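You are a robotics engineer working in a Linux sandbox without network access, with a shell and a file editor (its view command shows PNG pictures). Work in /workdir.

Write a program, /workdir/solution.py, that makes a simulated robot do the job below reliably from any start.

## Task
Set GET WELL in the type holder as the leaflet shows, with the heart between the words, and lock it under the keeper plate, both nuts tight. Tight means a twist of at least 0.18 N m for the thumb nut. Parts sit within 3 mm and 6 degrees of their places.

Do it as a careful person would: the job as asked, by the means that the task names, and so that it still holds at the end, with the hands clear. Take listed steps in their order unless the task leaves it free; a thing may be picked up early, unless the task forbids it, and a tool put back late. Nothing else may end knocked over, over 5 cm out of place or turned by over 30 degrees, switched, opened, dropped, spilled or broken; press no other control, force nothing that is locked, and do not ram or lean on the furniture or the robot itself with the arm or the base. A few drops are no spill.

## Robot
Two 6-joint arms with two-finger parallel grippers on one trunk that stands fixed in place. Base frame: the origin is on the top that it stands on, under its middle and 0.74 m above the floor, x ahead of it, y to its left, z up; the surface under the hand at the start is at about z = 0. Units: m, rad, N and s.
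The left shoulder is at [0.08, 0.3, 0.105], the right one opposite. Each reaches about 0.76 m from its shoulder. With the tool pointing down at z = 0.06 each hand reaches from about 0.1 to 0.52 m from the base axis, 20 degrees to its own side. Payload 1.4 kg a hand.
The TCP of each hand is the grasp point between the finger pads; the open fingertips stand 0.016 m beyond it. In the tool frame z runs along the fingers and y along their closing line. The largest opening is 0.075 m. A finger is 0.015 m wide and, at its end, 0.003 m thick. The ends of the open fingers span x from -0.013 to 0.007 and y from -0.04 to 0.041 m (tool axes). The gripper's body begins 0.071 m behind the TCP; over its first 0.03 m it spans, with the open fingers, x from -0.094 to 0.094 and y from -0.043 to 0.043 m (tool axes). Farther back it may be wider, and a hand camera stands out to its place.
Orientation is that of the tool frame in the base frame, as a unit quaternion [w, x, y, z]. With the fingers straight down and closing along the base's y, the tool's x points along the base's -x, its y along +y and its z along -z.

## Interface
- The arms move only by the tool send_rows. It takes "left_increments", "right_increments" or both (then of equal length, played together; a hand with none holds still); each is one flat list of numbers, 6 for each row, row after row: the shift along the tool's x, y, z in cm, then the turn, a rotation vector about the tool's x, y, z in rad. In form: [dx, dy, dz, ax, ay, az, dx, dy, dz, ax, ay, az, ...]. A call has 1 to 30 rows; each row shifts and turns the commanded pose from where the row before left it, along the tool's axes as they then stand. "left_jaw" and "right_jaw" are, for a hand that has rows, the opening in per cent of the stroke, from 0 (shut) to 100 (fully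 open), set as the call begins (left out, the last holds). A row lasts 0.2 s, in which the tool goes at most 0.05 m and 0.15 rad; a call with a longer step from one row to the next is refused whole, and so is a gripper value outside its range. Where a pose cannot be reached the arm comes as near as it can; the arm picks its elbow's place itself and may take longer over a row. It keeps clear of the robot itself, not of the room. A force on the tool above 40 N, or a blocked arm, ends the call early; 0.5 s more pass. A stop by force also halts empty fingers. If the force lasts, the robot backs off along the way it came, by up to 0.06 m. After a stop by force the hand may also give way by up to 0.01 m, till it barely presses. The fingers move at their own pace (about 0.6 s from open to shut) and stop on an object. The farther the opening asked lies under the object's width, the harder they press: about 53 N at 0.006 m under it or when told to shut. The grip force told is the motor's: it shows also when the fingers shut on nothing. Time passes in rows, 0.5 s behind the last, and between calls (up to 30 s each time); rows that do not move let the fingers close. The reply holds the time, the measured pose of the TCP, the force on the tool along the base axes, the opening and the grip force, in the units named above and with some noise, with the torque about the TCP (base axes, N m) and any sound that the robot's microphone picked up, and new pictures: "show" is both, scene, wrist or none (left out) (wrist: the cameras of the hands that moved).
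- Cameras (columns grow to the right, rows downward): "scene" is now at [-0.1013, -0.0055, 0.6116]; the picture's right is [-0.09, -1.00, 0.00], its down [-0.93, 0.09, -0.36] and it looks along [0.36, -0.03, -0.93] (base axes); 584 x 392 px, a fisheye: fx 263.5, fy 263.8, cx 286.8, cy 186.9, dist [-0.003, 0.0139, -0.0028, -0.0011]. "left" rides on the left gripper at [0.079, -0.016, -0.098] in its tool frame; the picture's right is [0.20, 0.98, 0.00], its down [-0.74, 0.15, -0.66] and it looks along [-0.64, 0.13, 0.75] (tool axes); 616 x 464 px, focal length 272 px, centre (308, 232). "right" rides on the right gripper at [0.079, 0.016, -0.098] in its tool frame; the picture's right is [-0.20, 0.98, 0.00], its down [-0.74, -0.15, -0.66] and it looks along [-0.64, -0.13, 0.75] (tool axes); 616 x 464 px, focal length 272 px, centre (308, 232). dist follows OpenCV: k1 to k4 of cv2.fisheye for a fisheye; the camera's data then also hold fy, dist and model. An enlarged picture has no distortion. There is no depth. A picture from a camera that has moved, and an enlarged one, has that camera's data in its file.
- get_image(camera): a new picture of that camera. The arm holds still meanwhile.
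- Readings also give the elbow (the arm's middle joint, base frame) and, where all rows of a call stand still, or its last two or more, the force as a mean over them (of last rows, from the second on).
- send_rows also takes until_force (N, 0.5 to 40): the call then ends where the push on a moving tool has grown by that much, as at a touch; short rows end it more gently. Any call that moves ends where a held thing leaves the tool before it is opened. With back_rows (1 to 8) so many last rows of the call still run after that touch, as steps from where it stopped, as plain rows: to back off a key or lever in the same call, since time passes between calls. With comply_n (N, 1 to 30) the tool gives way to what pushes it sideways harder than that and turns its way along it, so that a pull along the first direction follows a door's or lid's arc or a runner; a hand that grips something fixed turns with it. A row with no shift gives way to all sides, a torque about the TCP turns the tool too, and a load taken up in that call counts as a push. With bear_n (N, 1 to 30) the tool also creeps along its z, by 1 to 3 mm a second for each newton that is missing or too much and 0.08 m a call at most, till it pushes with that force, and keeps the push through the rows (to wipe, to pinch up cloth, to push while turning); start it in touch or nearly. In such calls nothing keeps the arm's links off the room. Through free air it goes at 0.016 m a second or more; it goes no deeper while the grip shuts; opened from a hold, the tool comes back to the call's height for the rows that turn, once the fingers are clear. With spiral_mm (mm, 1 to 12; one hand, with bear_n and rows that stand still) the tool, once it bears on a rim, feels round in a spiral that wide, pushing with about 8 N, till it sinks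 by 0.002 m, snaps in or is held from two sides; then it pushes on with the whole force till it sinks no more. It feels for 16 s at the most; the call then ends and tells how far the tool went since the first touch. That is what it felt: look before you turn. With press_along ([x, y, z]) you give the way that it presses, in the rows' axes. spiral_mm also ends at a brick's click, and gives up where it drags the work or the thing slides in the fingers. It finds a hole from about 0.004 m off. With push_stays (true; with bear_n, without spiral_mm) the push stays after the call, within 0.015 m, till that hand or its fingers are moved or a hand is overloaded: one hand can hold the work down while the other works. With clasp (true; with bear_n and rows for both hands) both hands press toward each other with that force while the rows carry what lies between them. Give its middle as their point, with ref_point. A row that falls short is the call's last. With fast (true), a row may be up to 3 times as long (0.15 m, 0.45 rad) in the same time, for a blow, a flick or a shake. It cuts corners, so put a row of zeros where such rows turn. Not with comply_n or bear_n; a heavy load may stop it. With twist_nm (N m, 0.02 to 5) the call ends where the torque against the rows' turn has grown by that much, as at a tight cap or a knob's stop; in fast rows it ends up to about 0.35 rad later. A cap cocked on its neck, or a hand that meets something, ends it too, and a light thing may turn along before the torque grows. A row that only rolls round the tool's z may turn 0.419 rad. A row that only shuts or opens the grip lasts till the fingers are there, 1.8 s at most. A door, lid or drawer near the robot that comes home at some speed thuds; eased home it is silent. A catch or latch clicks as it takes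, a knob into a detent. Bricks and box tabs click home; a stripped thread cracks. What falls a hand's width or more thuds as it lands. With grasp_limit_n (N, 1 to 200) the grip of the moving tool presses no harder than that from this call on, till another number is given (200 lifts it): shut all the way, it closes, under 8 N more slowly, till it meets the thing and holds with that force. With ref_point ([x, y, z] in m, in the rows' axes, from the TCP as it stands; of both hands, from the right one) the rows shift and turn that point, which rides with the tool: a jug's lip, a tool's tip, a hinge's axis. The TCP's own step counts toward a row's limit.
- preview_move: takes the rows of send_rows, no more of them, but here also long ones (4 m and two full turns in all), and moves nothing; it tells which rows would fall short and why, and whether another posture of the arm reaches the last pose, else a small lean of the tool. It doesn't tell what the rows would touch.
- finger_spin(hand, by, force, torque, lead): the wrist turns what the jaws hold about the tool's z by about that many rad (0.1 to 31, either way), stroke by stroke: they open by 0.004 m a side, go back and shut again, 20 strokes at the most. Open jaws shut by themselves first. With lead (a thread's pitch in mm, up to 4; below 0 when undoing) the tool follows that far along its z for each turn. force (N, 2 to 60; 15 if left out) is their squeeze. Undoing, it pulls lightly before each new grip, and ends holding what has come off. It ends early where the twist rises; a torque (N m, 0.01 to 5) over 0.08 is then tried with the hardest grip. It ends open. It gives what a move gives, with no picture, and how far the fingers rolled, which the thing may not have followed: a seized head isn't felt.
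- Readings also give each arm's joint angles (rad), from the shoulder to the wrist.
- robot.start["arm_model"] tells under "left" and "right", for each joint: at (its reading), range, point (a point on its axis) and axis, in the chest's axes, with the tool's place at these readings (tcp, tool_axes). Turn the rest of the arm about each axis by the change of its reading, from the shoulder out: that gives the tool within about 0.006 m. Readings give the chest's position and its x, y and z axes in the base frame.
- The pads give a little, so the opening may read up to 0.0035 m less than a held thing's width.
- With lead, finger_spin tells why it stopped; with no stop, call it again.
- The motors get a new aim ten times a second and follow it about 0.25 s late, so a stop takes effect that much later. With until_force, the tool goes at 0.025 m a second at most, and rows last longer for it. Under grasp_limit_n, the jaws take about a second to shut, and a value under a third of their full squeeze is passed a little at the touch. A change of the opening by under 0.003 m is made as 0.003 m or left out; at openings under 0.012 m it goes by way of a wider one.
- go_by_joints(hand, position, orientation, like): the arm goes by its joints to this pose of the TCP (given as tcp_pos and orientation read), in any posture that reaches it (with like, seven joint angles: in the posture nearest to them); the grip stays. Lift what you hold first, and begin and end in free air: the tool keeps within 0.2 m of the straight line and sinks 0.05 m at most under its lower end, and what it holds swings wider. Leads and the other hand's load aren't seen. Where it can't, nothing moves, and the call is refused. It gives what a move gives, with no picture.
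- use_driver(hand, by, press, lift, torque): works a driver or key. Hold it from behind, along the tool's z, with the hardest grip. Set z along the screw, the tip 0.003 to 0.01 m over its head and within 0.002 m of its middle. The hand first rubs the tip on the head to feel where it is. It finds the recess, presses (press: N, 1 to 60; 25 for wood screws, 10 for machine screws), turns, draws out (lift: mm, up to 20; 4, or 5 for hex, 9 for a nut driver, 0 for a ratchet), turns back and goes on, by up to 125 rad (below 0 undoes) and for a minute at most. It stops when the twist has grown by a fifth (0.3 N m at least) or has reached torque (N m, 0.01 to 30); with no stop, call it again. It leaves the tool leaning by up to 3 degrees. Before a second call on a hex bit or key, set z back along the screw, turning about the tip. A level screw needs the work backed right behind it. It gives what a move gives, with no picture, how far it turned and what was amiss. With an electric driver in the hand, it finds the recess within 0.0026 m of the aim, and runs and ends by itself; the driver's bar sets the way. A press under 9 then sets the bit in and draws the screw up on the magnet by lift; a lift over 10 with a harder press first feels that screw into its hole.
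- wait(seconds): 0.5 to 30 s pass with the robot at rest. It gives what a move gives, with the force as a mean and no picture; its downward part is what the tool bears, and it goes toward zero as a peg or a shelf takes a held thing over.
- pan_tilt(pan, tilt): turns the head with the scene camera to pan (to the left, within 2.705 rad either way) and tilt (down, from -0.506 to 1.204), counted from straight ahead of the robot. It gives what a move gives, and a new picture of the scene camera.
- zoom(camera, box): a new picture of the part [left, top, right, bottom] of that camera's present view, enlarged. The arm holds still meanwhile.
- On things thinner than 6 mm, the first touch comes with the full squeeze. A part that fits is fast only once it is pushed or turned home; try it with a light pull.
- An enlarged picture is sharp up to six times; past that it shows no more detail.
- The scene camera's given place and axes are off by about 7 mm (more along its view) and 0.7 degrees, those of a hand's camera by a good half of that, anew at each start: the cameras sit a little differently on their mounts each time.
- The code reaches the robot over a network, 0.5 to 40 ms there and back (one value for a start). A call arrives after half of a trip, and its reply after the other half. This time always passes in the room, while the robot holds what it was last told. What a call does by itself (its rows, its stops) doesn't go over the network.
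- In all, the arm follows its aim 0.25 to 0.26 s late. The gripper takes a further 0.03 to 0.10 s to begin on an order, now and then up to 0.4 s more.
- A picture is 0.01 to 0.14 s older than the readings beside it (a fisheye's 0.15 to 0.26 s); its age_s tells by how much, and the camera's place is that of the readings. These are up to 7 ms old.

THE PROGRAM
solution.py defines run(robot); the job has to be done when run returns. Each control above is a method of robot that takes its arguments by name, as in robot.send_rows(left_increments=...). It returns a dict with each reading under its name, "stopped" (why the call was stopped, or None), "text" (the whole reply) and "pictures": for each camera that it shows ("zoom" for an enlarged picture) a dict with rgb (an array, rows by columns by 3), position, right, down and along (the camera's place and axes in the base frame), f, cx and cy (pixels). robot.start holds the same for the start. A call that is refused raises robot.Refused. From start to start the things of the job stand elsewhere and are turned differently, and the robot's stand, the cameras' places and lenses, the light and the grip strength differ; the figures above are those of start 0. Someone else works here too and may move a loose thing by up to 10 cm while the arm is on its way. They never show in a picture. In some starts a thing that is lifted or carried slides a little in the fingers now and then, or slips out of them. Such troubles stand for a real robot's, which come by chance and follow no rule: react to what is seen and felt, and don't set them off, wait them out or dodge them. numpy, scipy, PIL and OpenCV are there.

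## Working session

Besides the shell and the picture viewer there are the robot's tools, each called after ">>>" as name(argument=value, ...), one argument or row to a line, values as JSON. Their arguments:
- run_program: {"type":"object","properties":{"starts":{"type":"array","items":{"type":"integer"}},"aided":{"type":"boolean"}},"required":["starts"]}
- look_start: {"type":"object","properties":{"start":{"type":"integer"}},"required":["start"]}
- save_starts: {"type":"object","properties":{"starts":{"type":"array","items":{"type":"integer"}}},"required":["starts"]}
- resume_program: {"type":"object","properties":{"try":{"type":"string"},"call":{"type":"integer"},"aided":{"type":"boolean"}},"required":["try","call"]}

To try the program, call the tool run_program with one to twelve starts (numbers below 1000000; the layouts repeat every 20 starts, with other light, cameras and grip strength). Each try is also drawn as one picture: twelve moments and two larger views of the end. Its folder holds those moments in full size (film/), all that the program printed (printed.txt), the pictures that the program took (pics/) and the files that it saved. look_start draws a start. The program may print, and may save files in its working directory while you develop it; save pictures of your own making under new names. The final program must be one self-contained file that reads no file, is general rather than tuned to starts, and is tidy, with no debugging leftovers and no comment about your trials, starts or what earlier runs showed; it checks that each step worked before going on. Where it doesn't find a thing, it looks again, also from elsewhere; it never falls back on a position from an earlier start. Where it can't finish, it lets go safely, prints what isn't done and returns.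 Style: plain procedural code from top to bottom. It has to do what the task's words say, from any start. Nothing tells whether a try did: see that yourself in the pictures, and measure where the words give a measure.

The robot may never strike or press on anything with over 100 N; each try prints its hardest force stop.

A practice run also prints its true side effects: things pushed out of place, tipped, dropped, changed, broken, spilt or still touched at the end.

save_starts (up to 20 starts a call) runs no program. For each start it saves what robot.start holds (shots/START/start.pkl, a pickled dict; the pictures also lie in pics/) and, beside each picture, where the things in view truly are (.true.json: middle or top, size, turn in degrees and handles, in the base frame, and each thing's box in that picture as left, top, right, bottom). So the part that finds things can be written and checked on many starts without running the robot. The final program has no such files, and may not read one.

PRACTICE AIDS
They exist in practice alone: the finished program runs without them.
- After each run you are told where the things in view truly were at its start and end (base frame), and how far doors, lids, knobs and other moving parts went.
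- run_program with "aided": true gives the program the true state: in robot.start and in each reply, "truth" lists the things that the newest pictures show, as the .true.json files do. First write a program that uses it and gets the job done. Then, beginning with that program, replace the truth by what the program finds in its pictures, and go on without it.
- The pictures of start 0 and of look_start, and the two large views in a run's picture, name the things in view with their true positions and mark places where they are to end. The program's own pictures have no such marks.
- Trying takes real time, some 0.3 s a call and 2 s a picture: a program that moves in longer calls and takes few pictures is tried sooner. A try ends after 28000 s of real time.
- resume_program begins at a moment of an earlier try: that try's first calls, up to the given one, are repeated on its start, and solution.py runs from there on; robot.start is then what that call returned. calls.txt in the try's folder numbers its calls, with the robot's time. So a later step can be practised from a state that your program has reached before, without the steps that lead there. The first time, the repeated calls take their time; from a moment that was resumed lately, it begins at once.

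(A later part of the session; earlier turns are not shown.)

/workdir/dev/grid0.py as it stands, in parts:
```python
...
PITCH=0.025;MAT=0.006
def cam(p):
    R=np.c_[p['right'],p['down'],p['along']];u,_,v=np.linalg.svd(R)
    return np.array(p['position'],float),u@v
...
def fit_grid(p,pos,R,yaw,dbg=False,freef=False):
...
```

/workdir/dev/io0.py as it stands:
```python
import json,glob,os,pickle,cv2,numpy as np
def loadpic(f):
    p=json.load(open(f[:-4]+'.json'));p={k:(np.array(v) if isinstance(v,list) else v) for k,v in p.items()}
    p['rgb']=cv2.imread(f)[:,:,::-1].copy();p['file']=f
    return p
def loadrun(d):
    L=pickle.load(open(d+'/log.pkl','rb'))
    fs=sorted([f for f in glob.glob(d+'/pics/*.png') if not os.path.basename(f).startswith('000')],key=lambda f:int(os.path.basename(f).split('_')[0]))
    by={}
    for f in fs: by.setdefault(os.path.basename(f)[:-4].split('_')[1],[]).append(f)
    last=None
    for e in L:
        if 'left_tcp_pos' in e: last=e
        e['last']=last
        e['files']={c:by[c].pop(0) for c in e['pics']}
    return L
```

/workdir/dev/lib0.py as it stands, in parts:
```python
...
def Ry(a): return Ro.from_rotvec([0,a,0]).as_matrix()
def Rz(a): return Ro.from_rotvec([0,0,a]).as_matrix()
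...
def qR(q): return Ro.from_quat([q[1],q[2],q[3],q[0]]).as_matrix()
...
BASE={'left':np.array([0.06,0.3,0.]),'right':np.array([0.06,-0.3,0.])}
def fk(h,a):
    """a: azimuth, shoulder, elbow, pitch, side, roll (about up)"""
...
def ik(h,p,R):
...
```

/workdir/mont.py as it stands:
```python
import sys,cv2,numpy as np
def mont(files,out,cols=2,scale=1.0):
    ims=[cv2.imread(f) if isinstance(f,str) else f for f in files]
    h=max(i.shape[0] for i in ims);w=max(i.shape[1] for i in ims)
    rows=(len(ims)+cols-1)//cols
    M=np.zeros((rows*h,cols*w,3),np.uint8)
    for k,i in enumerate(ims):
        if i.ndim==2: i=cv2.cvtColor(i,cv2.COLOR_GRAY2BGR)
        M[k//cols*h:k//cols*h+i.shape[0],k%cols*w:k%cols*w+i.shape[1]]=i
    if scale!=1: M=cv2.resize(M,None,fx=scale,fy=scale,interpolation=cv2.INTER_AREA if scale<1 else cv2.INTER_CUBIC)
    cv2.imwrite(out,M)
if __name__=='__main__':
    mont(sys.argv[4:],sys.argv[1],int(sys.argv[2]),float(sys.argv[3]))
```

>>> run_program(
  starts=[0],
  aided=true,
)

```text
start 0: the program ran to its end; ended at 258 s after 99 calls; force stops 0; side effects: none; picture: runs/005_start0/film.png
truly, at the start (base frame, m): type holder middle [0.305, -0.13, 0.026], turned -90.0 degrees; letter g block middle [0.43, 0.073, 0.019], turned 112.0 degrees; letter e block middle [0.486, -0.426, 0.019], turned 27.0 degrees; letter t block middle [0.328, 0.123, 0.019], turned 165.0 degrees; letter w block middle [0.483, -0.345, 0.019], turned -10.0 degrees; letter e block middle [0.208, 0.13, 0.019], turned 97.0 degrees; letter l block middle [0.363, -0.444, 0.019], turned 90.0 degrees; letter l block middle [0.352, 0.226, 0.019], turned -111.0 degrees; keeper plate middle [0.425, -0.13, 0.018], turned -90.0 degrees; thumb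 nut middle [0.411, 0.157, 0.015], turned -37.0 degrees; thumb nut middle [0.395, -0.4, 0.015], turned -90.0 degrees; letter c block middle [0.32, -0.33, 0.019], turned -83.0 degrees; gingham middle [0.298, 0.414, 0.024], its own corners [[0.328, 0.511, 0.003], [0.226, 0.451, 0.001], [0.268, 0.474, 0.027], [0.417, 0.331, 0.001]], 22% lying open; plate rest middle [0.425, -0.13, 0.011], turned -90.0 degrees; project board middle [0.475, -0.13, 0.003], turned -90.0 degrees; letter f block middle [0.32, 0.07, 0.019], turned -90.0 degrees
truly, at the end (base frame, m): type holder middle [0.305, -0.13, 0.026], turned -90.0 degrees; letter g block middle [0.43, 0.073, 0.019], turned 112.0 degrees; letter e block middle [0.486, -0.426, 0.019], turned 27.0 degrees; letter t block middle [0.328, 0.123, 0.019], turned 165.0 degrees; heart block middle [0.23, -0.471, 0.019], turned -109.0 degrees; letter w block middle [0.483, -0.345, 0.019], turned -10.0 degrees; letter e block middle [0.208, 0.13, 0.019], turned 97.0 degrees; letter l block middle [0.363, -0.444, 0.019], turned 90.0 degrees; letter l block middle [0.352, 0.226, 0.019], turned -111.0 degrees; keeper plate middle [0.425, -0.13, 0.018], turned -90.0 degrees; thumb nut middle [0.411, 0.157, 0.015], turned -37.0 degrees; thumb nut middle [0.395, -0.4, 0.015], turned -90.0 degrees; gingham middle [0.298, 0.414, 0.024], its own corners [[0.328, 0.511, 0.003], [0.226, 0.451, 0.001], [0.268, 0.474, 0.027], [0.417, 0.331, 0.001]], 22% lying open; letter c block middle [0.32, -0.33, 0.019], turned -83.0 degrees; plate rest middle [0.425, -0.13, 0.011], turned -90.0 degrees; letter f block middle [0.32, 0.07, 0.019], turned -90.0 degrees
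 deg [-0.99 -0.01  0.15] F [-2.0, 0.2, -1.3] gap 0.075 None []
81 rand t 201.2 cmd [0.2933 0.1039 0.0966] err mm [-1.4  0.8 -2. ] deg [ 1.11  0.32 -0.94] F [0.4, -0.3, 0.0] gap 0.075 None []
82 rand t 205.2 cmd [0.2418 0.1741 0.1019] err mm [-1.6  0.3 -6.3] deg [-0.08  1.14  1.15] F [0.6, -0.1, -1.0] gap 0.075 None []
83 rand t 207.3 cmd [0.3335 0.0456 0.1177] err mm [-0.4  2.8  1.1] deg [-0.18 -0.98  1.15] F [-1.4, 2.5, -1.6] gap 0.075 None []
84 rand t 210.3 cmd [0.3094 0.1004 0.0885] err mm [-0.6 -0.9 -2.6] deg [1.1  0.49 0.24] F [1.1, -1.0, 0.6] gap 0.075 None []
85 rand t 212.3 cmd [0.3195 0.0742 0.0983] err mm [-1.6  1.4  0.8] deg [-1.26 -0.14 -0.27] F [-1.0, 2.1, -0.6] gap 0.075 None []
86 rand t 218.4 cmd [ 0.304  -0.0081  0.1085] err mm [-1.7 -0.6 -5.3] deg [ 1.3   0.38 -1.2 ] F [1.2, -1.8, 0.4] gap 0.075 None []
87 rand t 223.6 cmd [ 0.2851 -0.0349  0.1191] err mm [-1.   0.9  2.8] deg [-0.96  0.14  0.9 ] F [-0.2, 1.6, -1.3] gap 0.075 None []
88 mid t 227.6 cmd [0.261  0.0982 0.085 ] err mm [-0.5 -0.2 -1.8] deg [ 1.05  0.29 -0.92] F [1.7, -1.8, 0.3] gap 0.075 None []
89 side t 229.5 cmd [0.261  0.0982 0.085 ] err mm [-5.3  7.3 -8.2] deg [2.03 1.62 0.8 ] F [0.6, 0.2, -0.9] gap 0.075 None []
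90 side t 231.5 cmd [0.261  0.0982 0.085 ] err mm [ 2.1 -6.4  7.3] deg [-1.91 -1.51 -1.04] F [-0.5, -0.6, 0.2] gap 0.075 None []
91 side t 233.0 cmd [0.261  0.0982 0.085 ] err mm [-0.7  3.7 -0.7] deg [-0.03 -0.69 -0.34] F [-1.2, 1.2, -0.3] gap 0.075 None []
92 side t 234.6 cmd [0.261  0.0982 0.085 ] err mm [-2.2 -2.2 -1. ] deg [0.17 1.02 0.46] F [0.2, -0.5, -0.2] gap 0.075 None []
93 side t 236.6 cmd [0.261  0.0982 0.085 ] err mm [-5.   7.4 -8.7] deg [2.27 1.72 0.69] F [-0.2, 0.3, -0.8] gap 0.075 None []
94 dither t 241.7 cmd [0.261  0.0982 0.085 ] err mm [-1.7  0.9 -1.6] deg [ 0.12  0.11 -0.  ] F [0.8, 0.2, 0.2] gap 0.075 None []
95 side t 243.7 cmd [0.261  0.0982 0.085 ] err mm [ 2.7 -5.3  6.4] deg [-1.91 -1.4  -0.92] F [-0.4, 0.0, 0.5] gap 0.075 None []
96 dither t 248.8 cmd [0.261  0.0982 0.085 ] err mm [-1.1  1.  -2.2] deg [ 0.24  0.22 -0.  ] F [-0.1, 0.1, -0.4] gap 0.075 None []
97 side t 250.4 cmd [0.261  0.0982 0.085 ] err mm [-1.   3.8 -0.5] deg [ 0.07 -0.92 -0.34] F [-0.7, 1.7, -1.4] gap 0.075 None []
98 dither t 255.0 cmd [0.261  0.0982 0.085 ] err mm [-1.8 -0.  -1.8] deg [ 0.23  0.1  -0.  ] F [0.1, 0.9, 0.3] gap 0.075 None []
99 park t 258.4 cmd [0.3046 0.3757 0.14  ] err mm [-2.  -0.9 -8.9] deg [0.06 1.17 0.76] F [0.1, -0.2, -1.6] gap 0.075 None []
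```

```bash
cd /workdir/dev; grep -E "side|dither|mid" ../runs/005_start0/printed.txt | head -11 | cut -c1-130; python3 - <<'E'
from io0 import *
import sys;sys.path.append('..')
from mont import mont
L=loadrun('../runs/005_start0')
fs=[e['files']['zoom'] for e in L if 'zoom' in e['files']]
mont([cv2.imread(f)[40:424,116:500] for f in fs],'/tmp/a.png',6,0.7)
E
```

```text
38 mid t 99.7 cmd [ 0.3447 -0.2964  0.085 ] err mm [ 0.9 -0.1 -1.6] deg [ 0.52  0.92 -1.06] F [0.8, -0.5, 0.0] gap 0.075 None []
39 side t 101.6 cmd [ 0.3447 -0.2964  0.085 ] err mm [-7.8  2.  -6.7] deg [0.52 2.26 1.11] F [-0.1, -0.7, -0.9] gap 0.075 None []
40 side t 103.6 cmd [ 0.3447 -0.2964  0.085 ] err mm [ 5.3 -2.8  7.1] deg [-0.45 -2.11 -0.85] F [-0.4, 0.4, 1.3] gap 0.075 None []
41 side t 105.2 cmd [ 0.3447 -0.2964  0.085 ] err mm [-2.7  3.4  0.7] deg [ 0.99 -0.37 -0.12] F [-1.9, -0.3, 0.0] gap 0.075 None [
42 side t 106.7 cmd [ 0.3447 -0.2964  0.085 ] err mm [ 1.1 -3.3 -0.6] deg [-0.5   1.04  0.5 ] F [0.7, 0.8, -0.1] gap 0.075 None []
43 side t 108.7 cmd [ 0.3447 -0.2964  0.085 ] err mm [-8.3  1.9 -7.8] deg [0.55 2.52 0.9 ] F [-0.5, -0.3, -1.6] gap 0.075 None []
44 dither t 113.8 cmd [ 0.3447 -0.2964  0.085 ] err mm [-1.8  0.3 -1.5] deg [0.06 0.51 0.13] F [-0.2, -0.6, -0.6] gap 0.075 None [
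45 side t 115.8 cmd [ 0.3447 -0.2964  0.085 ] err mm [ 5.9 -1.9  7.4] deg [-0.05 -2.21 -1.21] F [0.7, 0.0, 0.8] gap 0.075 None []
46 dither t 121.0 cmd [ 0.3447 -0.2964  0.085 ] err mm [-0.4 -0.2  0.2] deg [0.18 0.19 0.13] F [-0.4, 0.3, 0.0] gap 0.075 None []
47 side t 122.5 cmd [ 0.3447 -0.2964  0.085 ] err mm [-3.6  3.9 -0.6] deg [ 0.7  -0.23 -0.34] F [-0.6, 0.3, -0.5] gap 0.075 None [
48 dither t 127.1 cmd [ 0.3447 -0.2964  0.085 ] err mm [-0.4  0.4 -0.7] deg [0.14 0.29 0.13] F [-0.6, -0.5, -0.3] gap 0.075 None [
```

View /tmp/a.png

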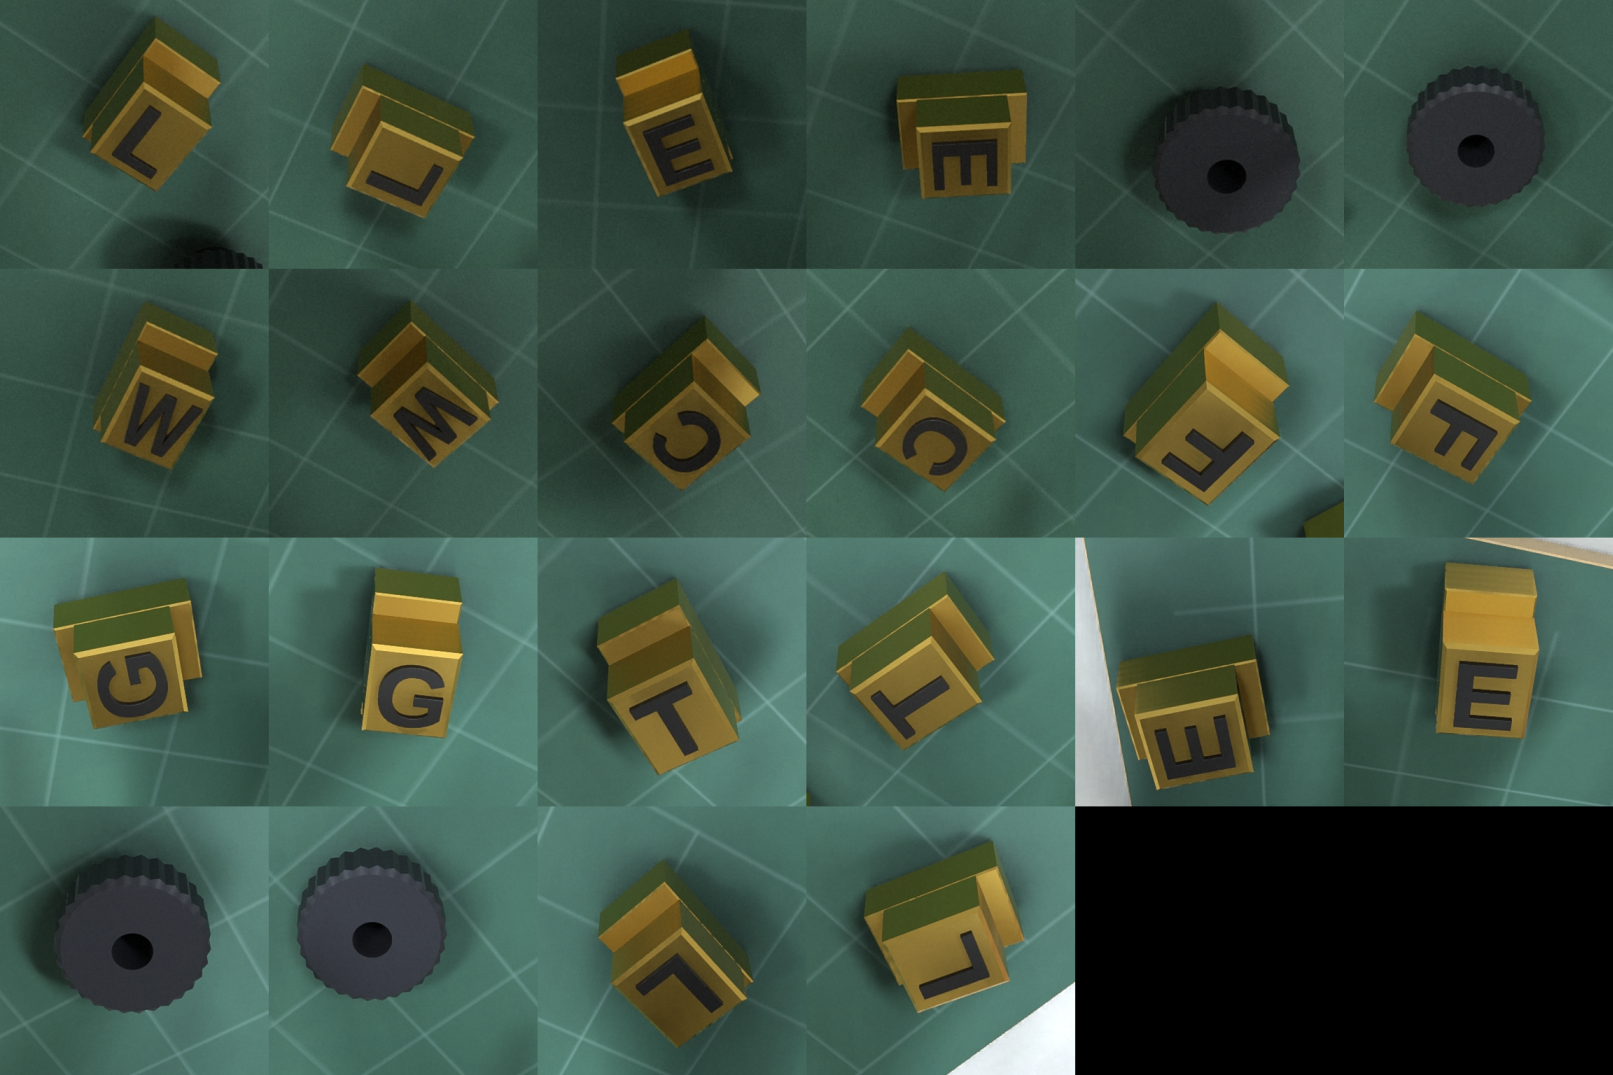

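```bash
cd /workdir/dev; cat > a5.py <<'E'
from lib0 import *
from io0 import *
from grid0 import *
from scipy.optimize import least_squares
import sys
L=loadrun(sys.argv[1]);byaw=np.radians(float(sys.argv[2]))
MOUNT={}
for h in ('right','left'):
    D=[]
    for e in L:
        if h not in e['files']: continue
        p=loadpic(e['files'][h]);pos,R=cam(p)
        tp,tR=np.array(e[h+'_tcp_pos']),qR(e[h+'_orientation'])
        g=fit_grid(p,pos,R,byaw)
        if g is None or g['frac']<0.66: print('bad',e['n']);continue
        D.append(dict(e=e,pos=pos,R=R,g=g,mp=tR.T@(pos-tp),mR=tR.T@R))
    mp=np.mean([d['mp'] for d in D],0);mR=Ro.from_matrix([d['mR'] for d in D]).mean().as_matrix()
    print(h,mp,Ro.from_matrix(mR).as_rotvec(),np.std([d['mp'] for d in D],0))
    for d in D:
        tR=d['R']@mR.T;d['q']=ik(h,d['pos']-tR@mp,tR);d['dq']=d['q']-ik(h,*d['e']['cmd'][h])
        q=d['q'];tp,tR=fk(h,q);A=Rz(q[0])
        sh=BASE[h]+A@[0.02,0,0.105];el=sh+A@Ry(q[1])@[0,0,0.264];w=el+A@Ry(q[1]+q[2]-np.pi/2)@[0.245,0,0.06]
        com=tp-tR@[0.035,0,0.12];c=tp-tR@[0.044,0,0.1662]
        ey=A[:,1];n=A@Ry(q[1]+q[2]+q[3]-np.pi)@[1,0,0]
        tq=lambda o,ax,ms:sum(np.cross(x-o,[0,0,-9.81*m])@ax for m,x in ms)
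        ms=[(0.9,com),(0.4,(w+c)/2),(1.0,(el+w)/2),(1.4,(sh+el)/2)]
        d['tau']=np.array([0,tq(sh,ey,ms),tq(el,ey,ms[:3]),tq(w,ey,ms[:2]),tq(c,n,ms[:1]),tq(c,-tR[:,2],ms[:1])])
    def res(x,free):
        x=x*free;out=[]
        for d in D:
            q=d['q']+x[:6]+x[14:20]*d['tau']+x[20:26]*np.tanh(d['dq']/0.004)+x[26:32]*np.tanh(d['tau']/0.03)
            tp,tR=fk(h,q);pos=tp+tR@(mp+x[6:9]);R=tR@Ro.from_rotvec(x[9:12]).as_matrix()@mR
            G=Rz(byaw);dp=d['g']['c']+[0,0,MAT]-G.T@pos;dp[:2]=(dp[:2]-x[12:14]+0.0125)%0.025-0.0125
            out.append(np.r_[Ro.from_matrix(G@d['g']['R']@R.T).as_rotvec()/np.radians(0.15),dp/0.0005])
        return np.r_[np.concatenate(out),x[:6]/0.05,x[6:9]/0.004,x[9:12]/0.006,x[14:]/0.05]
    best=None
    f0=np.r_[np.ones(14),np.zeros(18)]
    for a in (0,0.008,0.016):
      for b in (0,0.008,0.016):
        x=np.zeros(32);x[12:14]=a,b
        s=least_squares(res,x,args=(f0,),loss='soft_l1',max_nfev=15)
        if best is None or s.cost<best.cost: best=s
    for name,free in (('off',f0),('+sag',np.r_[np.ones(20),np.zeros(12)]),('+dir',np.r_[np.ones(26),np.zeros(6)]),('+gravlash',np.r_[np.ones(30)*(np.arange(30)<26),1,1])):
        s=best=least_squares(res,best.x*free,args=(free,),loss='soft_l1',max_nfev=20)
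        r=s.fun[:6*len(D)].reshape(-1,6)*([0.15]*3+[0.5]*3);x=s.x*free*1000
        print(name,'rms',np.sqrt((r**2).mean(0)).round(2),'\n  off',x[:6].round(1),'mount',x[6:12].round(1),'ph',x[12:14].round(1),'\n  sag',x[14:20].round(1),'dir',x[20:26].round(1),'gl',x[26:].round(1))
    if len(sys.argv)>3:
      for d,rr in zip(D,r): print(d['e']['n'],d['e']['tag'][:8],rr.round(2),d['tau'].round(2),(d['dq']*1000).round())
E
python3 a5.py ../runs/005_start0 0
```

```text
right [ 0.0787  0.0165 -0.097 ] [-0.5151 -0.6324  1.6888] [0.0002 0.0002 0.0002]
off rms [0.47 0.2  0.19 0.43 0.7  0.92] 
  off [ -4.3  -2.1  12.9 -15.9  17.9  54.5] mount [ 0.8 -3.5 -4.6 -1.5  3.5  0.2] ph [29.6  6.4] 
  sag [-0. -0. -0.  0.  0.  0.] dir [-0.  0.  0.  0.  0.  0.] gl [-0. -0.  0. -0. -0.  0.]
+sag rms [0.43 0.17 0.18 0.52 0.68 0.73] 
  off [ -5.   -5.1 -27.4 -13.2  17.3  55.2] mount [ 1.  -3.4 -3.5 -2.5  7.5  0.2] ph [29.5  6.6] 
  sag [ 0.   0.2  8.1  1.7 48.3 14. ] dir [ 0. -0.  0.  0.  0.  0.] gl [0. 0. 0. 0. 0. 0.]
+dir rms [0.91 1.55 2.48 6.6  5.8  7.11] 
  off [ 17.3 -20.4 -15.8  -6.5  23.9  43.9] mount [27.4  6.7 -3.9  0.8 10.2  8.5] ph [40.2  4.9] 
  sag [ 0.  -0.2  8.3 -7.8 48.2 14. ] dir [ 54.3  -3.2 -30.   -2.5   2.  -24.1] gl [ 0. -0. -0.  0.  0. -0.]
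+gravlash rms [0.4  0.21 0.07 5.   5.07 3.32] 
  off [ -1.9 -24.1 -13.6 -13.4  16.9  50.5] mount [18.5 13.9 -3.5 -2.9  8.5 -1. ] ph [30.3  9.3] 
  sag [ 0.   2.   6.5 20.4 50.6 13.9] dir [ 3.2  2.7  0.2  0.2 -0.9  1.7] gl [ 0.   0.  -0.  -0.   0.4  2.4]
left [ 0.0786 -0.0163 -0.0978] [-0.5998 -0.4881  1.3028] [0.0002 0.0003 0.0002]
off rms [0.26 0.12 0.21 0.59 0.59 0.94] 
  off [-7.3 -0.2 10.2 -3.6 38.1 21. ] mount [-7.2 -1.5  9.2 -5.5  0.9  0.2] ph [5.1 3.6] 
  sag [ 0.  0.  0.  0.  0. -0.] dir [ 0.  0.  0. -0.  0.  0.] gl [ 0. -0.  0. -0.  0.  0.]
+sag rms [0.23 0.1  0.2  0.53 0.57 0.94] 
  off [-7.2 -6.9  9.   2.9 37.6 20.9] mount [-7.1 -1.4 11.3 -5.9  3.4  0.2] ph [5.4 3.2] 
  sag [-0.   0.4 -0.7 11.8 34.1 82.6] dir [ 0.  0.  0. -0.  0.  0.] gl [ 0.  0.  0. -0.  0.  0.]
+dir rms [2.53 1.11 3.62 6.73 7.22 4.04] 
  off [-177.7  -67.5   17.2  231.7   21.7  123.2] mount [-11.4  23.3  73.2 -34.7  -0.5 -53.1] ph [-13.9  -1.1] 
  sag [  -0.     2.6  -43.2 -109.6   11.3   75.9] dir [ 65.8   7.7   3.  -22.4  10.5  24.6] gl [-0. -0. -0. -0. -0. -0.]
+gravlash rms [0.36 0.4  0.1  5.86 5.51 2.98] 
  off [ -52.9   21.3 -223.2  225.2   39.6   65.3] mount [-13.1  22.1  66.5  -5.6   4.2  -0.9] ph [-48.8  -5.6] 
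  sag [-0.  -1.3 -2.2 13.8 22.7 53.5] dir [ 4.  -0.   2.2  1.9 -0.3  1.8] gl [ 0.   0.  -0.   0.   0.1 -3.4]
```

```bash
cd /workdir/dev; python3 - <<'E'
s=open('a5.py').read()
s=s.replace("""        s=best=least_squares(res,best.x*free,args=(free,),loss='soft_l1',max_nfev=20)
""","""        x=best.x*free
        for it in range(6):
            r=res(x,free);J=np.array([(res(x+1e-6*np.eye(32)[i],free)-r)/1e-6 for i in range(32)]).T;W=1/np.sqrt(1+r*r)
            x=x-np.linalg.solve((J.T*W)@J+1e-3*np.eye(32),(J.T*W)@r)
        s=best;s.x=x;s.fun=res(x,free)
""")
open('a5.py','w').write(s)
E
python3 a5.py ../runs/005_start0 0 v | cut -c1-170 | head -52
```

```text
right [ 0.0787  0.0165 -0.097 ] [-0.5151 -0.6324  1.6888] [0.0002 0.0002 0.0002]
off rms [0.47 0.2  0.19 0.43 0.7  0.92] 
  off [ -4.3  -2.1  12.9 -15.9  17.9  54.5] mount [ 0.8 -3.5 -4.6 -1.5  3.5  0.2] ph [29.6  6.4] 
  sag [-0. -0. -0.  0.  0.  0.] dir [-0.  0.  0.  0.  0.  0.] gl [-0. -0.  0. -0. -0.  0.]
+sag rms [0.43 0.17 0.18 0.52 0.68 0.73] 
  off [ -5.   -5.1 -27.3 -13.2  17.3  55.2] mount [ 1.  -3.4 -3.5 -2.5  7.4  0.2] ph [29.5  6.6] 
  sag [-0.   0.2  8.1  1.6 48.2 14.1] dir [-0.  0.  0.  0.  0.  0.] gl [-0. -0.  0. -0. -0.  0.]
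+dir rms [0.41 0.16 0.06 0.39 0.37 0.69] 
  off [ -3.9  -4.7 -42.6  -9.5  16.5  53.7] mount [ 1.  -3.4 -2.3 -3.2  8.6  0.2] ph [28.9  6.1] 
  sag [-0.   0.3 10.2  0.6 74.8  2.7] dir [ 3.3  0.4  0.4  1.5 -2.8  0.9] gl [-0. -0.  0. -0. -0.  0.]
+gravlash rms [0.42 0.16 0.06 0.38 0.38 0.68] 
  off [ -4.   -4.4 -38.8  -9.1  17.   53.8] mount [ 0.9 -3.5 -2.3 -3.   7.6  0.2] ph [28.9  6.1] 
  sag [-0.   0.3  9.4  0.5 99.8 -2.5] dir [ 3.4  0.4  0.4  1.4 -2.3  0.9] gl [-0.  -0.   0.  -0.  -3.   0.6]
3 letter l [ 0.21  0.04 -0.02 -0.21  0.05 -0.23] [ 0.    6.76  4.37 -0.01  0.07 -0.  ] [  4. -20.  -9.   8. -10. -13.]
5 letter l [ 0.25  0.01 -0.    0.05  0.17  0.07] [ 0.    7.36  4.35 -0.06 -0.03 -0.  ] [  7. -15. -14.  17.  -9.  14.]
7 letter e [ 0.3   0.25 -0.01  0.49 -0.16  0.69] [ 0.   10.11  4.41 -0.02 -0.06  0.  ] [ -3. -17.  -6.  -3.  -6.  14.]
9 letter e [ 0.19  0.04 -0.04  0.89 -0.37  0.08] [ 0.   10.3   4.37 -0.05  0.06 -0.  ] [ -4.  -8. -17.  16.  -5. -16.]
11 thumb nu [ 0.12  0.1  -0.06  0.13  0.08 -0.11] [ 0.    7.36  4.32 -0.05  0.07  0.  ] [ -5.  17. -14.  11.  -5. -14.]
13 thumb nu [ 0.13 -0.04  0.05  0.23 -0.22  0.4 ] [ 0.    7.76  4.37 -0.05 -0.03  0.  ] [  5. -17. -15.  13.  -5.  12.]
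15 letter w [ 0.12  0.12  0.05  0.46 -0.2   0.93] [ 0.    9.5   4.43 -0.03 -0.06  0.  ] [ -5. -22.   3.   2.  -1.  17.]
17 letter w [ 0.    0.06 -0.02  0.71  0.49  0.7 ] [ 0.    9.69  4.41 -0.03  0.06 -0.  ] [ -7. -17. -18.  17.  -0. -11.]
19 letter c [ 0.04  0.02 -0.07 -0.68 -0.42 -0.35] [ 0.    4.81  4.26 -0.05  0.07  0.  ] [ -3.   8. -18.  17.   0. -16.]
21 letter c [ 0.    0.01  0.04 -0.62 -0.09  0.01] [ 0.    5.27  4.28 -0.06 -0.03  0.  ] [ 10. -12. -16.  18.  -3.   9.]
23 rand [-0.88 -0.48 -0.15  0.43 -0.12 -0.45] [ 0.    5.02  4.79  0.35 -0.05  0.01] [ -4.  19. -18.  18. -10. -16.]
24 rand [ 0.07  0.07  0.09 -0.21  0.01  0.97] [ 0.    7.29  4.49  0.03  0.06 -0.01] [  4. -18.  18.  -9.  15.  12.]
25 rand [ 0.15  0.08 -0.1   0.1  -0.38  0.1 ] [ 0.    4.35  4.69  0.24  0.08 -0.01] [  6.  11. -12.  13.  -6. -11.]
26 rand [-1.14 -0.45 -0.05 -0.09  0.32  0.42] [ 0.    6.82  4.68  0.25  0.15 -0.01] [ -1. -24.  23.   7.  17.  10.]
27 rand [-0.37 -0.21 -0.    0.1  -0.06  0.39] [ 0.    3.83  4.28 -0.17  0.05  0.01] [  8.  11. -10.  -8.  -9.  13.]
28 rand [ 0.56 -0.08 -0.02  0.3  -0.29 -0.57] [ 0.    5.58  4.8   0.38  0.04 -0.02] [  5. -11.  14.  18.  -8.  14.]
29 rand [-0.13  0.04 -0.02 -0.48  0.45  0.18] [ 0.    4.46  4.47  0.01  0.05 -0.  ] [ -5.  12. -10.  -8.  13.   9.]
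30 rand [ 0.31 -0.19 -0.09  0.21 -1.13 -0.97] [ 0.    7.71  4.25 -0.21  0.14  0.  ] [  4. -22.  22.  -9.  13. -14.]
31 rand [ 0.11 -0.15 -0.    0.07  0.1  -0.41] [ 0.    3.09  4.24 -0.19 -0.13  0.  ] [ -6.  10. -15.  15. -12.  13.]
33 rand [-0.61 -0.11  0.05 -0.07  0.56 -0.1 ] [ 0.    4.95  4.86  0.43  0.03 -0.03] [ -2. -12.   9.  17.   8. -16.]
34 rand [-0.97 -0.15  0.01 -0.44  0.3  -2.45] [ 0.    7.71  4.7   0.24 -0.12  0.02] [  8. -23.  22. -10. -13.  16.]
35 rand [-0.75 -0.21  0.12 -0.71  0.49 -1.38] [ 0.    3.08  4.75  0.29 -0.02  0.01] [ -3.  15. -25.  -3.  16.  -9.]
36 rand [-0.41 -0.19  0.04  0.35  0.03  0.17] [0.   3.46 4.85 0.41 0.03 0.  ] [  7. -14. -16.  18.  16. -15.]
37 rand [ 0.1  -0.19  0.02  0.1  -0.23 -0.49] [ 0.    6.56  4.24 -0.2  -0.05  0.  ] [  5. -18.  21. -11. -11. -12.]
39 side [ 0.18  0.01  0.   -0.19  0.18 -0.23] [ 0.    5.84  4.27 -0.11  0.04  0.  ] [ 5. 11. 19.  9. 13. 15.]
40 side [-0.41 -0.08 -0.07 -0.23 -0.09  0.81] [ 0.    5.77  4.4  -0.02  0.05 -0.  ] [ -6. -16. -13.  -7. -11.  -9.]
41 side [ 0.18 -0.03 -0.01 -0.18  0.54 -0.03] [ 0.    5.71  4.35 -0.06  0.04  0.  ] [  3. -18.  16.  -7.  15.  -5.]
42 side [-0.34 -0.02  0.   -0.1  -0.34  0.27] [ 0.    5.96  4.31 -0.09  0.05  0.  ] [ -6.  20. -18.  16.  -7.  14.]
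44 dither [-0.04 -0.05 -0.14 -0.27 -0.49  0.3 ] [ 0.    5.83  4.32 -0.07  0.04  0.  ] [1. 2. 5. 0. 1. 1.]
46 dither [-0.03 -0.1   0.07  0.14  0.72 -0.1 ] [ 0.    5.83  4.33 -0.07  0.04  0.  ] [-2. -0. -1.  3.  2.  4.]
48 dither [ 0.04 -0.12 -0.04 -0.18  0.07 -0.01] [ 0.    5.85  4.33 -0.07  0.04  0.  ] [ 0.  4. -1.  1.  3.  1.]
left [ 0.0786 -0.0163 -0.0978] [-0.5998 -0.4881  1.3028] [0.0002 0.0003 0.0002]
off rms [0.26 0.12 0.21 0.59 0.59 0.94] 
  off [-7.3 -0.2 10.2 -3.6 38.1 21. ] mount [-7.2 -1.5  9.2 -5.5  0.9  0.2] ph [5.1 3.6] 
  sag [0. 0. 0. 0. 0. 0.] dir [ 0. -0. -0. -0.  0.  0.] gl [ 0.  0.  0.  0. -0. -0.]
+sag rms [0.23 0.1  0.2  0.53 0.57 0.94] 
  off [-7.2 -6.9  9.   2.8 37.6 20.9] mount [-7.1 -1.4 11.3 -5.9  3.4  0.2] ph [5.4 3.2] 
  sag [ 0.   0.4 -0.7 11.8 34.1 80.8] dir [ 0. -0. -0. -0.  0.  0.] gl [ 0.  0.  0.  0. -0. -0.]
+dir rms [0.25 0.07 0.11 0.29 0.29 0.85] 
```

```bash
cd /workdir/dev; cat > a6.py <<'E'
from lib0 import *
from io0 import *
from grid0 import *
import sys;sys.path.append('..')
from mont import mont
d='../runs/004_start0/pics/'
def posed(full,z,exp):
    p=loadpic(d+full+'_right.png');pos,R=cam(p);g=fit_grid(p,pos,R,0)
    q=loadpic(d+z+'_zoom.png')
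    c=g['c'].copy();c[:2]+=np.round((pos[:2]+exp-c[:2])/PITCH)*PITCH;c[2]+=MAT
    for x in (p,q): x['pos']=c;x['R']=g['R']
    return p,q
def rect(p,x0,x1,y0,y1,z,s):
    X,Y=np.meshgrid(np.arange(x1,x0,-1/s),np.arange(y1,y0,-1/s),indexing='ij')
    P=(np.stack([X,Y,0*X+z],-1)-p['pos'])@p['R']
    return cv2.remap(p['rgb'][:,:,::-1],(P[...,0]/P[...,2]*p['f']+p['cx']-.5).astype('f4'),(P[...,1]/P[...,2]*p['f']+p['cy']-.5).astype('f4'),cv2.INTER_CUBIC)
A=posed('046','048',[0.012,0.004]);B=posed('049','050',[0.003,-0.003]);C=posed('005','006',[0.012,0.004]);P=posed('051','053',[0.003,-0.003])
def tri(*obs):
    M=0;b=0
    for p,u,v in obs:
        r=p['R']@[(u+.5-p['cx'])/p['f'],(v+.5-p['cy'])/p['f'],1];r/=np.linalg.norm(r);N=np.eye(3)-np.outer(r,r);M=M+N;b=b+N@p['pos']
    x=np.linalg.solve(M,b);return (x*1000).round(1),round(np.linalg.norm(N@(x-p['pos']))*1000,2)
if __name__=='__main__':
    a,b=A[1],B[1]
    print('stripe end outer',tri((a,503,219),(b,377,42)),'inner',tri((a,483.5,222),(b,379,66.5)))
    print('pocket corners',tri((a,405,288),(b,450.5,148)),tri((a,272,307),(b,454,280)))
    print('stud tip',tri((a,322,238),(b,321,293)),'boss centre',tri((a,319,188),(b,318,243)))
    print('floor corner',tri((a,394,343),(b,533,256)))
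E
python3 a6.py; cd ../runs/004_start0/pics; python3 - <<'E'
import cv2,numpy as np
a=cv2.imread('048_zoom.png')[100:400,230:440];b=cv2.imread('050_zoom.png')[110:330,240:600]
f=lambda i:cv2.resize((255*(i/255.)**0.7).astype('u1'),None,fx=3,fy=3,interpolation=cv2.INTER_CUBIC)
M=np.zeros((900,1710,3),'u1');M[:,:630]=f(a);M[:660,630:]=f(b);cv2.imwrite('/tmp/a.png',M)
E
```

```text
stripe end outer (array([ 275.6, -214.9,   23.4]), np.float64(0.1)) inner (array([ 279.6, -214.9,   23.6]), np.float64(0.05))
pocket corners (array([ 295.9, -202.7,   23.5]), np.float64(0.09)) (array([ 324. , -202.4,   23.1]), np.float64(0.17))
stud tip (array([ 310. , -228.9,   45.7]), np.float64(0.12)) boss centre (array([ 310. , -229. ,   27.1]), np.float64(0.18))
floor corner (array([ 303.5, -196.3,   42.8]), np.float64(6.63))
```

View /tmp/a.png

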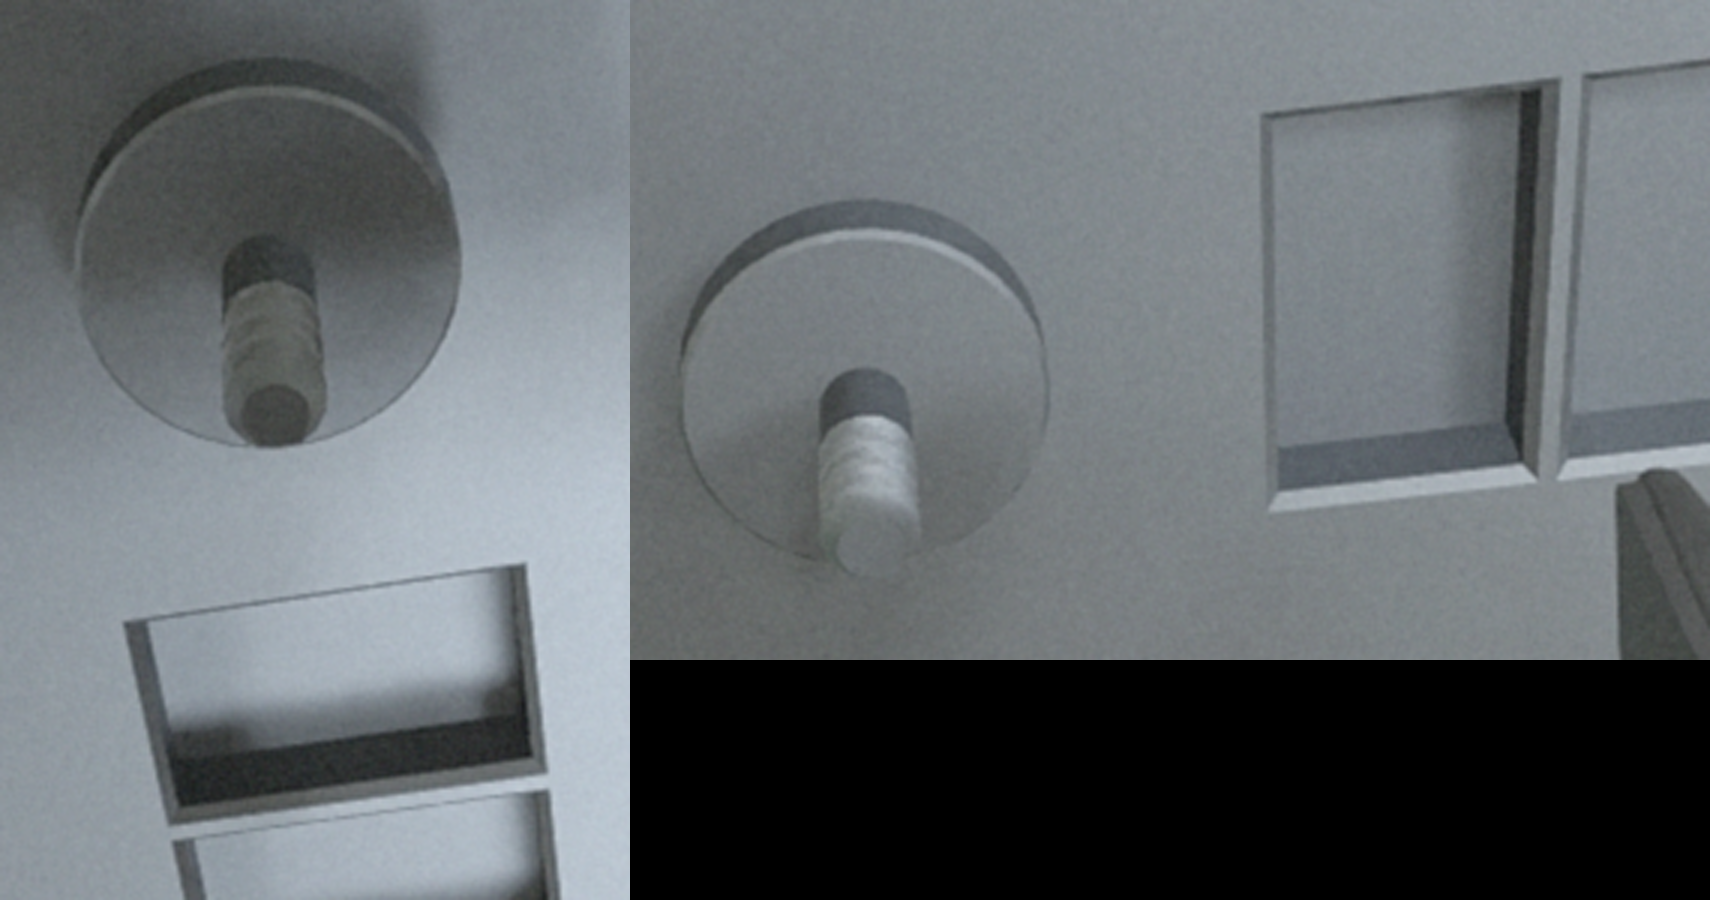

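```bash
cd /workdir/dev; cat > edge0.py <<'E'
import numpy as np,cv2
from scipy.spatial.transform import Rotation as Ro
def seg(a,b,n1=(0,0,1),n2=None,step=1.5,n=None,trim=0.4):
    a=np.array(a,float);b=np.array(b,float);L=np.linalg.norm(b-a)
    n=n or max(2,int(L/step));t=(b-a)/L
    P=a+np.linspace(trim,L-trim,n)[:,None]*t
    n2=n1 if n2 is None else n2
    return np.c_[P,np.tile(np.r_[t,n1,n2],(n,1))]
def rect(cx,cy,hx,hy,z,f1,f2=None,cut=0.4,nx=None,ny=None):
    """f: (outward, up) parts of the normals of the faces that meet in the edge"""
    f2=f2 or f1;out=[]
    for (ox,oy),n in (((1,0),ny),((-1,0),ny),((0,1),nx),((0,-1),nx)):
        m=np.array([cx+ox*hx,cy+oy*hy,z]);d=np.array([abs(oy)*hx,abs(ox)*hy,0])
        out.append(seg(m-d,m+d,(ox*f1[0],oy*f1[0],f1[1]),(ox*f2[0],oy*f2[0],f2[1]),n=n,trim=cut))
    return np.vstack(out)
def circ(cx,cy,r,z,f1,f2=None,n=40):
    f2=f2 or f1;a=np.arange(n)*2*np.pi/n;c,s=np.cos(a),np.sin(a);o=0*a
    return np.c_[cx+r*c,cy+r*s,z+o,-s,c,o,f1[0]*c,f1[0]*s,f1[1]+o,f2[0]*c,f2[0]*s,f2[1]+o]
def proj(p,Pc): return Pc[:,:2]/Pc[:,2:]*p['f']+[p['cx']-.5,p['cy']-.5]
def prep(p,s=0.7):
    if 'sq' not in p: p['sq']=cv2.GaussianBlur(np.sqrt(p['rgb'].astype(np.float32)+4),(0,0),s)
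    return p['sq']
def peaks(p,uv,tn,reach):
    im=prep(p);nr=np.c_[-tn[:,1],tn[:,0]];o=np.arange(-reach-1.5,reach+1.6,0.5)
    pr=0
    for k in (-2,-1,0,1,2):
        g=(uv+k*tn)[:,None]+o[None,:,None]*nr[:,None]
        pr=pr+cv2.remap(im,g[...,0].astype('f4'),g[...,1].astype('f4'),cv2.INTER_CUBIC,borderMode=cv2.BORDER_REPLICATE)/5
    g=np.linalg.norm(pr[:,2:]-pr[:,:-2],axis=2);o=o[2:-2]
    a,b,c=g[:,:-2],g[:,1:-1],g[:,2:]
    st=np.where((b>a)&(b>=c),b,0);pos=o+0.25*(a-c)/np.minimum(a-2*b+c,-1e-6)
    return st,np.where(st>0,pos,1e3),nr
def visible(p,M,R,t,boxes=()):
    c=-R.T@t;d=c-M[:,:3];dn=d/np.linalg.norm(d,axis=1)[:,None]
    ok=np.maximum((dn*M[:,6:9]).sum(1),(dn*M[:,9:12]).sum(1))>0.12
    for lo,hi in boxes:
        with np.errstate(divide='ignore',invalid='ignore'): a=(np.array(lo)-M[:,:3])/dn;b=(np.array(hi)-M[:,:3])/dn
        t0=np.minimum(a,b).max(1);t1=np.maximum(a,b).min(1);ok&=~((t1>t0)&(t1>0.3))
    Pc=M[:,:3]@R.T+t;uv=proj(p,Pc);h,w=p['rgb'].shape[:2]
    return ok&(Pc[:,2]>20)&(uv[:,0]>4)&(uv[:,1]>4)&(uv[:,0]<w-5)&(uv[:,1]<h-5)
def match(p,M,R,t,reach,sig,thr=0.12):
    Pc=M[:,:3]@R.T+t;uv=proj(p,Pc);tn=proj(p,Pc+0.1*M[:,3:6]@R.T)-uv;tn/=np.linalg.norm(tn,axis=1)[:,None]
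    st,pos,nr=peaks(p,uv,tn,reach)
    sc=np.clip(st/thr-1,0,4)**0.7*np.exp(-0.5*(pos/sig)**2);k=sc.argmax(1);I=np.arange(len(k))
    w=np.clip(st[I,k]/thr-1,0,3)/3*(sc[I,k]>1e-3)
    return uv+nr*np.where(w>0,pos[I,k],0)[:,None],nr,w
def draw(p,M,R,t,ok,s=1,box=None):
    im=cv2.resize((255*(p['rgb'][:,:,::-1]/255.)**0.7).astype('u1'),None,fx=s,fy=s,interpolation=cv2.INTER_CUBIC)
    for u,v in (proj(p,M[ok,:3]@R.T+t)+.5)*s-.5: im[int(round(v)),int(round(u))]=(255,0,255);im[int(round(v)),int(round(u))-1]=(255,0,255)
    return im
def bundle(views,model,par,fixed,boxes=lambda par:(),sigs=(6,4,3,2,1.5,1,1,0.8,0.8),prior=None):
    names=[k for k in par if k not in fixed];K=len(names)
    for sig in sigs:
        M=model(par);Ms=[model({**par,k:par[k]+1e-3}) for k in names]
        H=np.zeros((K+6*len(views),)*2);b=np.zeros(len(H));rr=[]
        for i,v in enumerate(views):
            p,R,t=v['p'],v['R'],v['t'];ok=visible(p,M,R,t,boxes(par));v['ok']=ok
            sg=max(0.7,sig*p['f']/900)
            tg,nr,w=match(p,M[ok],R,t,int(3*sg+1),sg)
            f=lambda M,R,t:((proj(p,M[ok,:3]@R.T+t)-tg)*nr).sum(1)
            r=f(M,R,t);J=np.zeros((len(r),len(H)))
            for k in range(K): J[:,k]=(f(Ms[k],R,t)-r)/1e-3
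            for k in range(3):
                e=np.eye(3)[k];J[:,K+6*i+k]=(f(M,Ro.from_rotvec(e*1e-5).as_matrix()@R,t)-r)/1e-5;J[:,K+6*i+3+k]=(f(M,R,t+e*1e-3)-r)/1e-3
            W=w/(1+(r/(0.7*sg))**2)**2;H+=(J.T*W)@J;b-=(J.T*W)@r;rr.append(np.median(np.abs(r[w>0.3])))
            if prior:
                ix=np.arange(K+6*i,K+6*i+3);H[ix,ix]+=prior;b[ix]-=prior*Ro.from_matrix(R@v.setdefault('R0',R).T).as_rotvec()
        dx=np.linalg.solve(H+np.diag([3. if sig<3 else 1e5]*K+[1e-3]*6*len(views)),b)
        for k in range(K): par[names[k]]+=dx[k]
        for i,v in enumerate(views): v['R']=Ro.from_rotvec(dx[K+6*i:K+6*i+3]).as_matrix()@v['R'];v['t']=v['t']+dx[K+6*i+3:K+6*i+6]
    print(np.round(rr,2));print({k:round(float(v),2) for k,v in par.items()})
E
cat > a7.py <<'E'
from a6 import *
from edge0 import *
import edge0
def holder(a):
    R=edge0.rect
    out=[R(0,0,a['L']-a['b'],a['W']-a['b'],0,(0,1),cut=6,nx=120,ny=36),R(0,0,a['L'],a['W'],-a['bz'],(.7,.7),cut=6,nx=120,ny=36),R(0,a['sy'],a['sl'],a['sw'],0,(0,1),nx=100,ny=5)]
    for k in range(8):
        x=(k-3.5)*a['pitch']
        out+=[R(x,0,a['px'],a['py'],0,(0,1),nx=10,ny=16,cut=1),R(x,0,a['ix'],a['iy'],-a['iz'],(-1,0),nx=10,ny=16,cut=2),R(x,0,a['ix'],a['iy'],-a['fz'],(-1,-0.15),nx=8,ny=12,cut=4)]
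    for s in (-1,1):
        x=s*a['stud']
        out+=[circ(x,0,a['br']-a['bb'],a['bh'],(.8,-.3)),circ(x,0,a['br'],a['bh']-a['bb'],(.7,.7)),circ(x,0,a['br'],0,(1,-.2)),circ(x,0,a['sr'],a['bh'],(1,-.1),n=20),circ(x,0,a['tr'],a['th'],(0,1),n=20)]
    return np.vstack(out)
par=dict(L=125,W=37,b=1,bz=1,sy=-32.3,sl=90,sw=2,pitch=19.5,px=9.05,py=14.05,ix=8.2,iy=13.2,iz=1,fz=8,stud=104,br=12,bb=.5,bh=4,sr=3,tr=1.9,th=22)
views=[]
for p in (A[0],A[1],B[0],B[1],C[0],C[1],posed('005','007',[0.012,0.004])[1]):
    Ro_=Rz(-np.pi/2);views.append(dict(p=p,R=p['R'].T@Ro_,t=p['R'].T@(np.array([310,-125,23.3])-p['pos']*1000)))
bundle(views,holder,par,['L','W'],sigs=(4,3,3,2,2,1.5,1.5,1,1,1,1,0.8,0.8))
for v in views: print((v['p']['pos']*1000+v['p']['R']@v['t']).round(2),np.degrees(Ro.from_matrix(v['p']['R']@v['R']).as_rotvec()).round(2))
M=holder(par);mont([draw(v['p'],M,v['R'],v['t'],v['ok'],2)[:900,200:1100] for v in (views[3],views[6])],'/tmp/a.png',2)
E
python3 a7.py
```

```text
[0.35 0.15 0.17 0.24 0.37 0.78 0.44]
{'L': 125.0, 'W': 37.0, 'b': 0.87, 'bz': 1.23, 'sy': -32.44, 'sl': 90.04, 'sw': 1.91, 'pitch': 19.59, 'px': 8.93, 'py': 14.09, 'ix': 8.5, 'iy': 13.27, 'iz': 1.47, 'fz': 10.17, 'stud': 104.0, 'br': 11.87, 'bb': 0.14, 'bh': 4.2, 'sr': 2.5, 'tr': 1.96, 'th': 22.06}
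[ 310.1  -124.88   23.27] [  0.01  -0.16 -90.02]
[ 310.2  -124.74   22.93] [ -0.07  -0.08 -90.07]
[ 310.11 -125.08   23.26] [  0.17   0.01 -89.98]
[ 309.54 -124.96   23.85] [ -0.23   0.53 -89.75]
[ 310.16 -125.09   23.52] [ -0.21   0.12 -89.94]
[ 310.04 -124.17   20.85] [ -0.23   1.01 -89.45]
[ 309.79 -123.41   20.21] [  0.58   2.37 -89.54]
```

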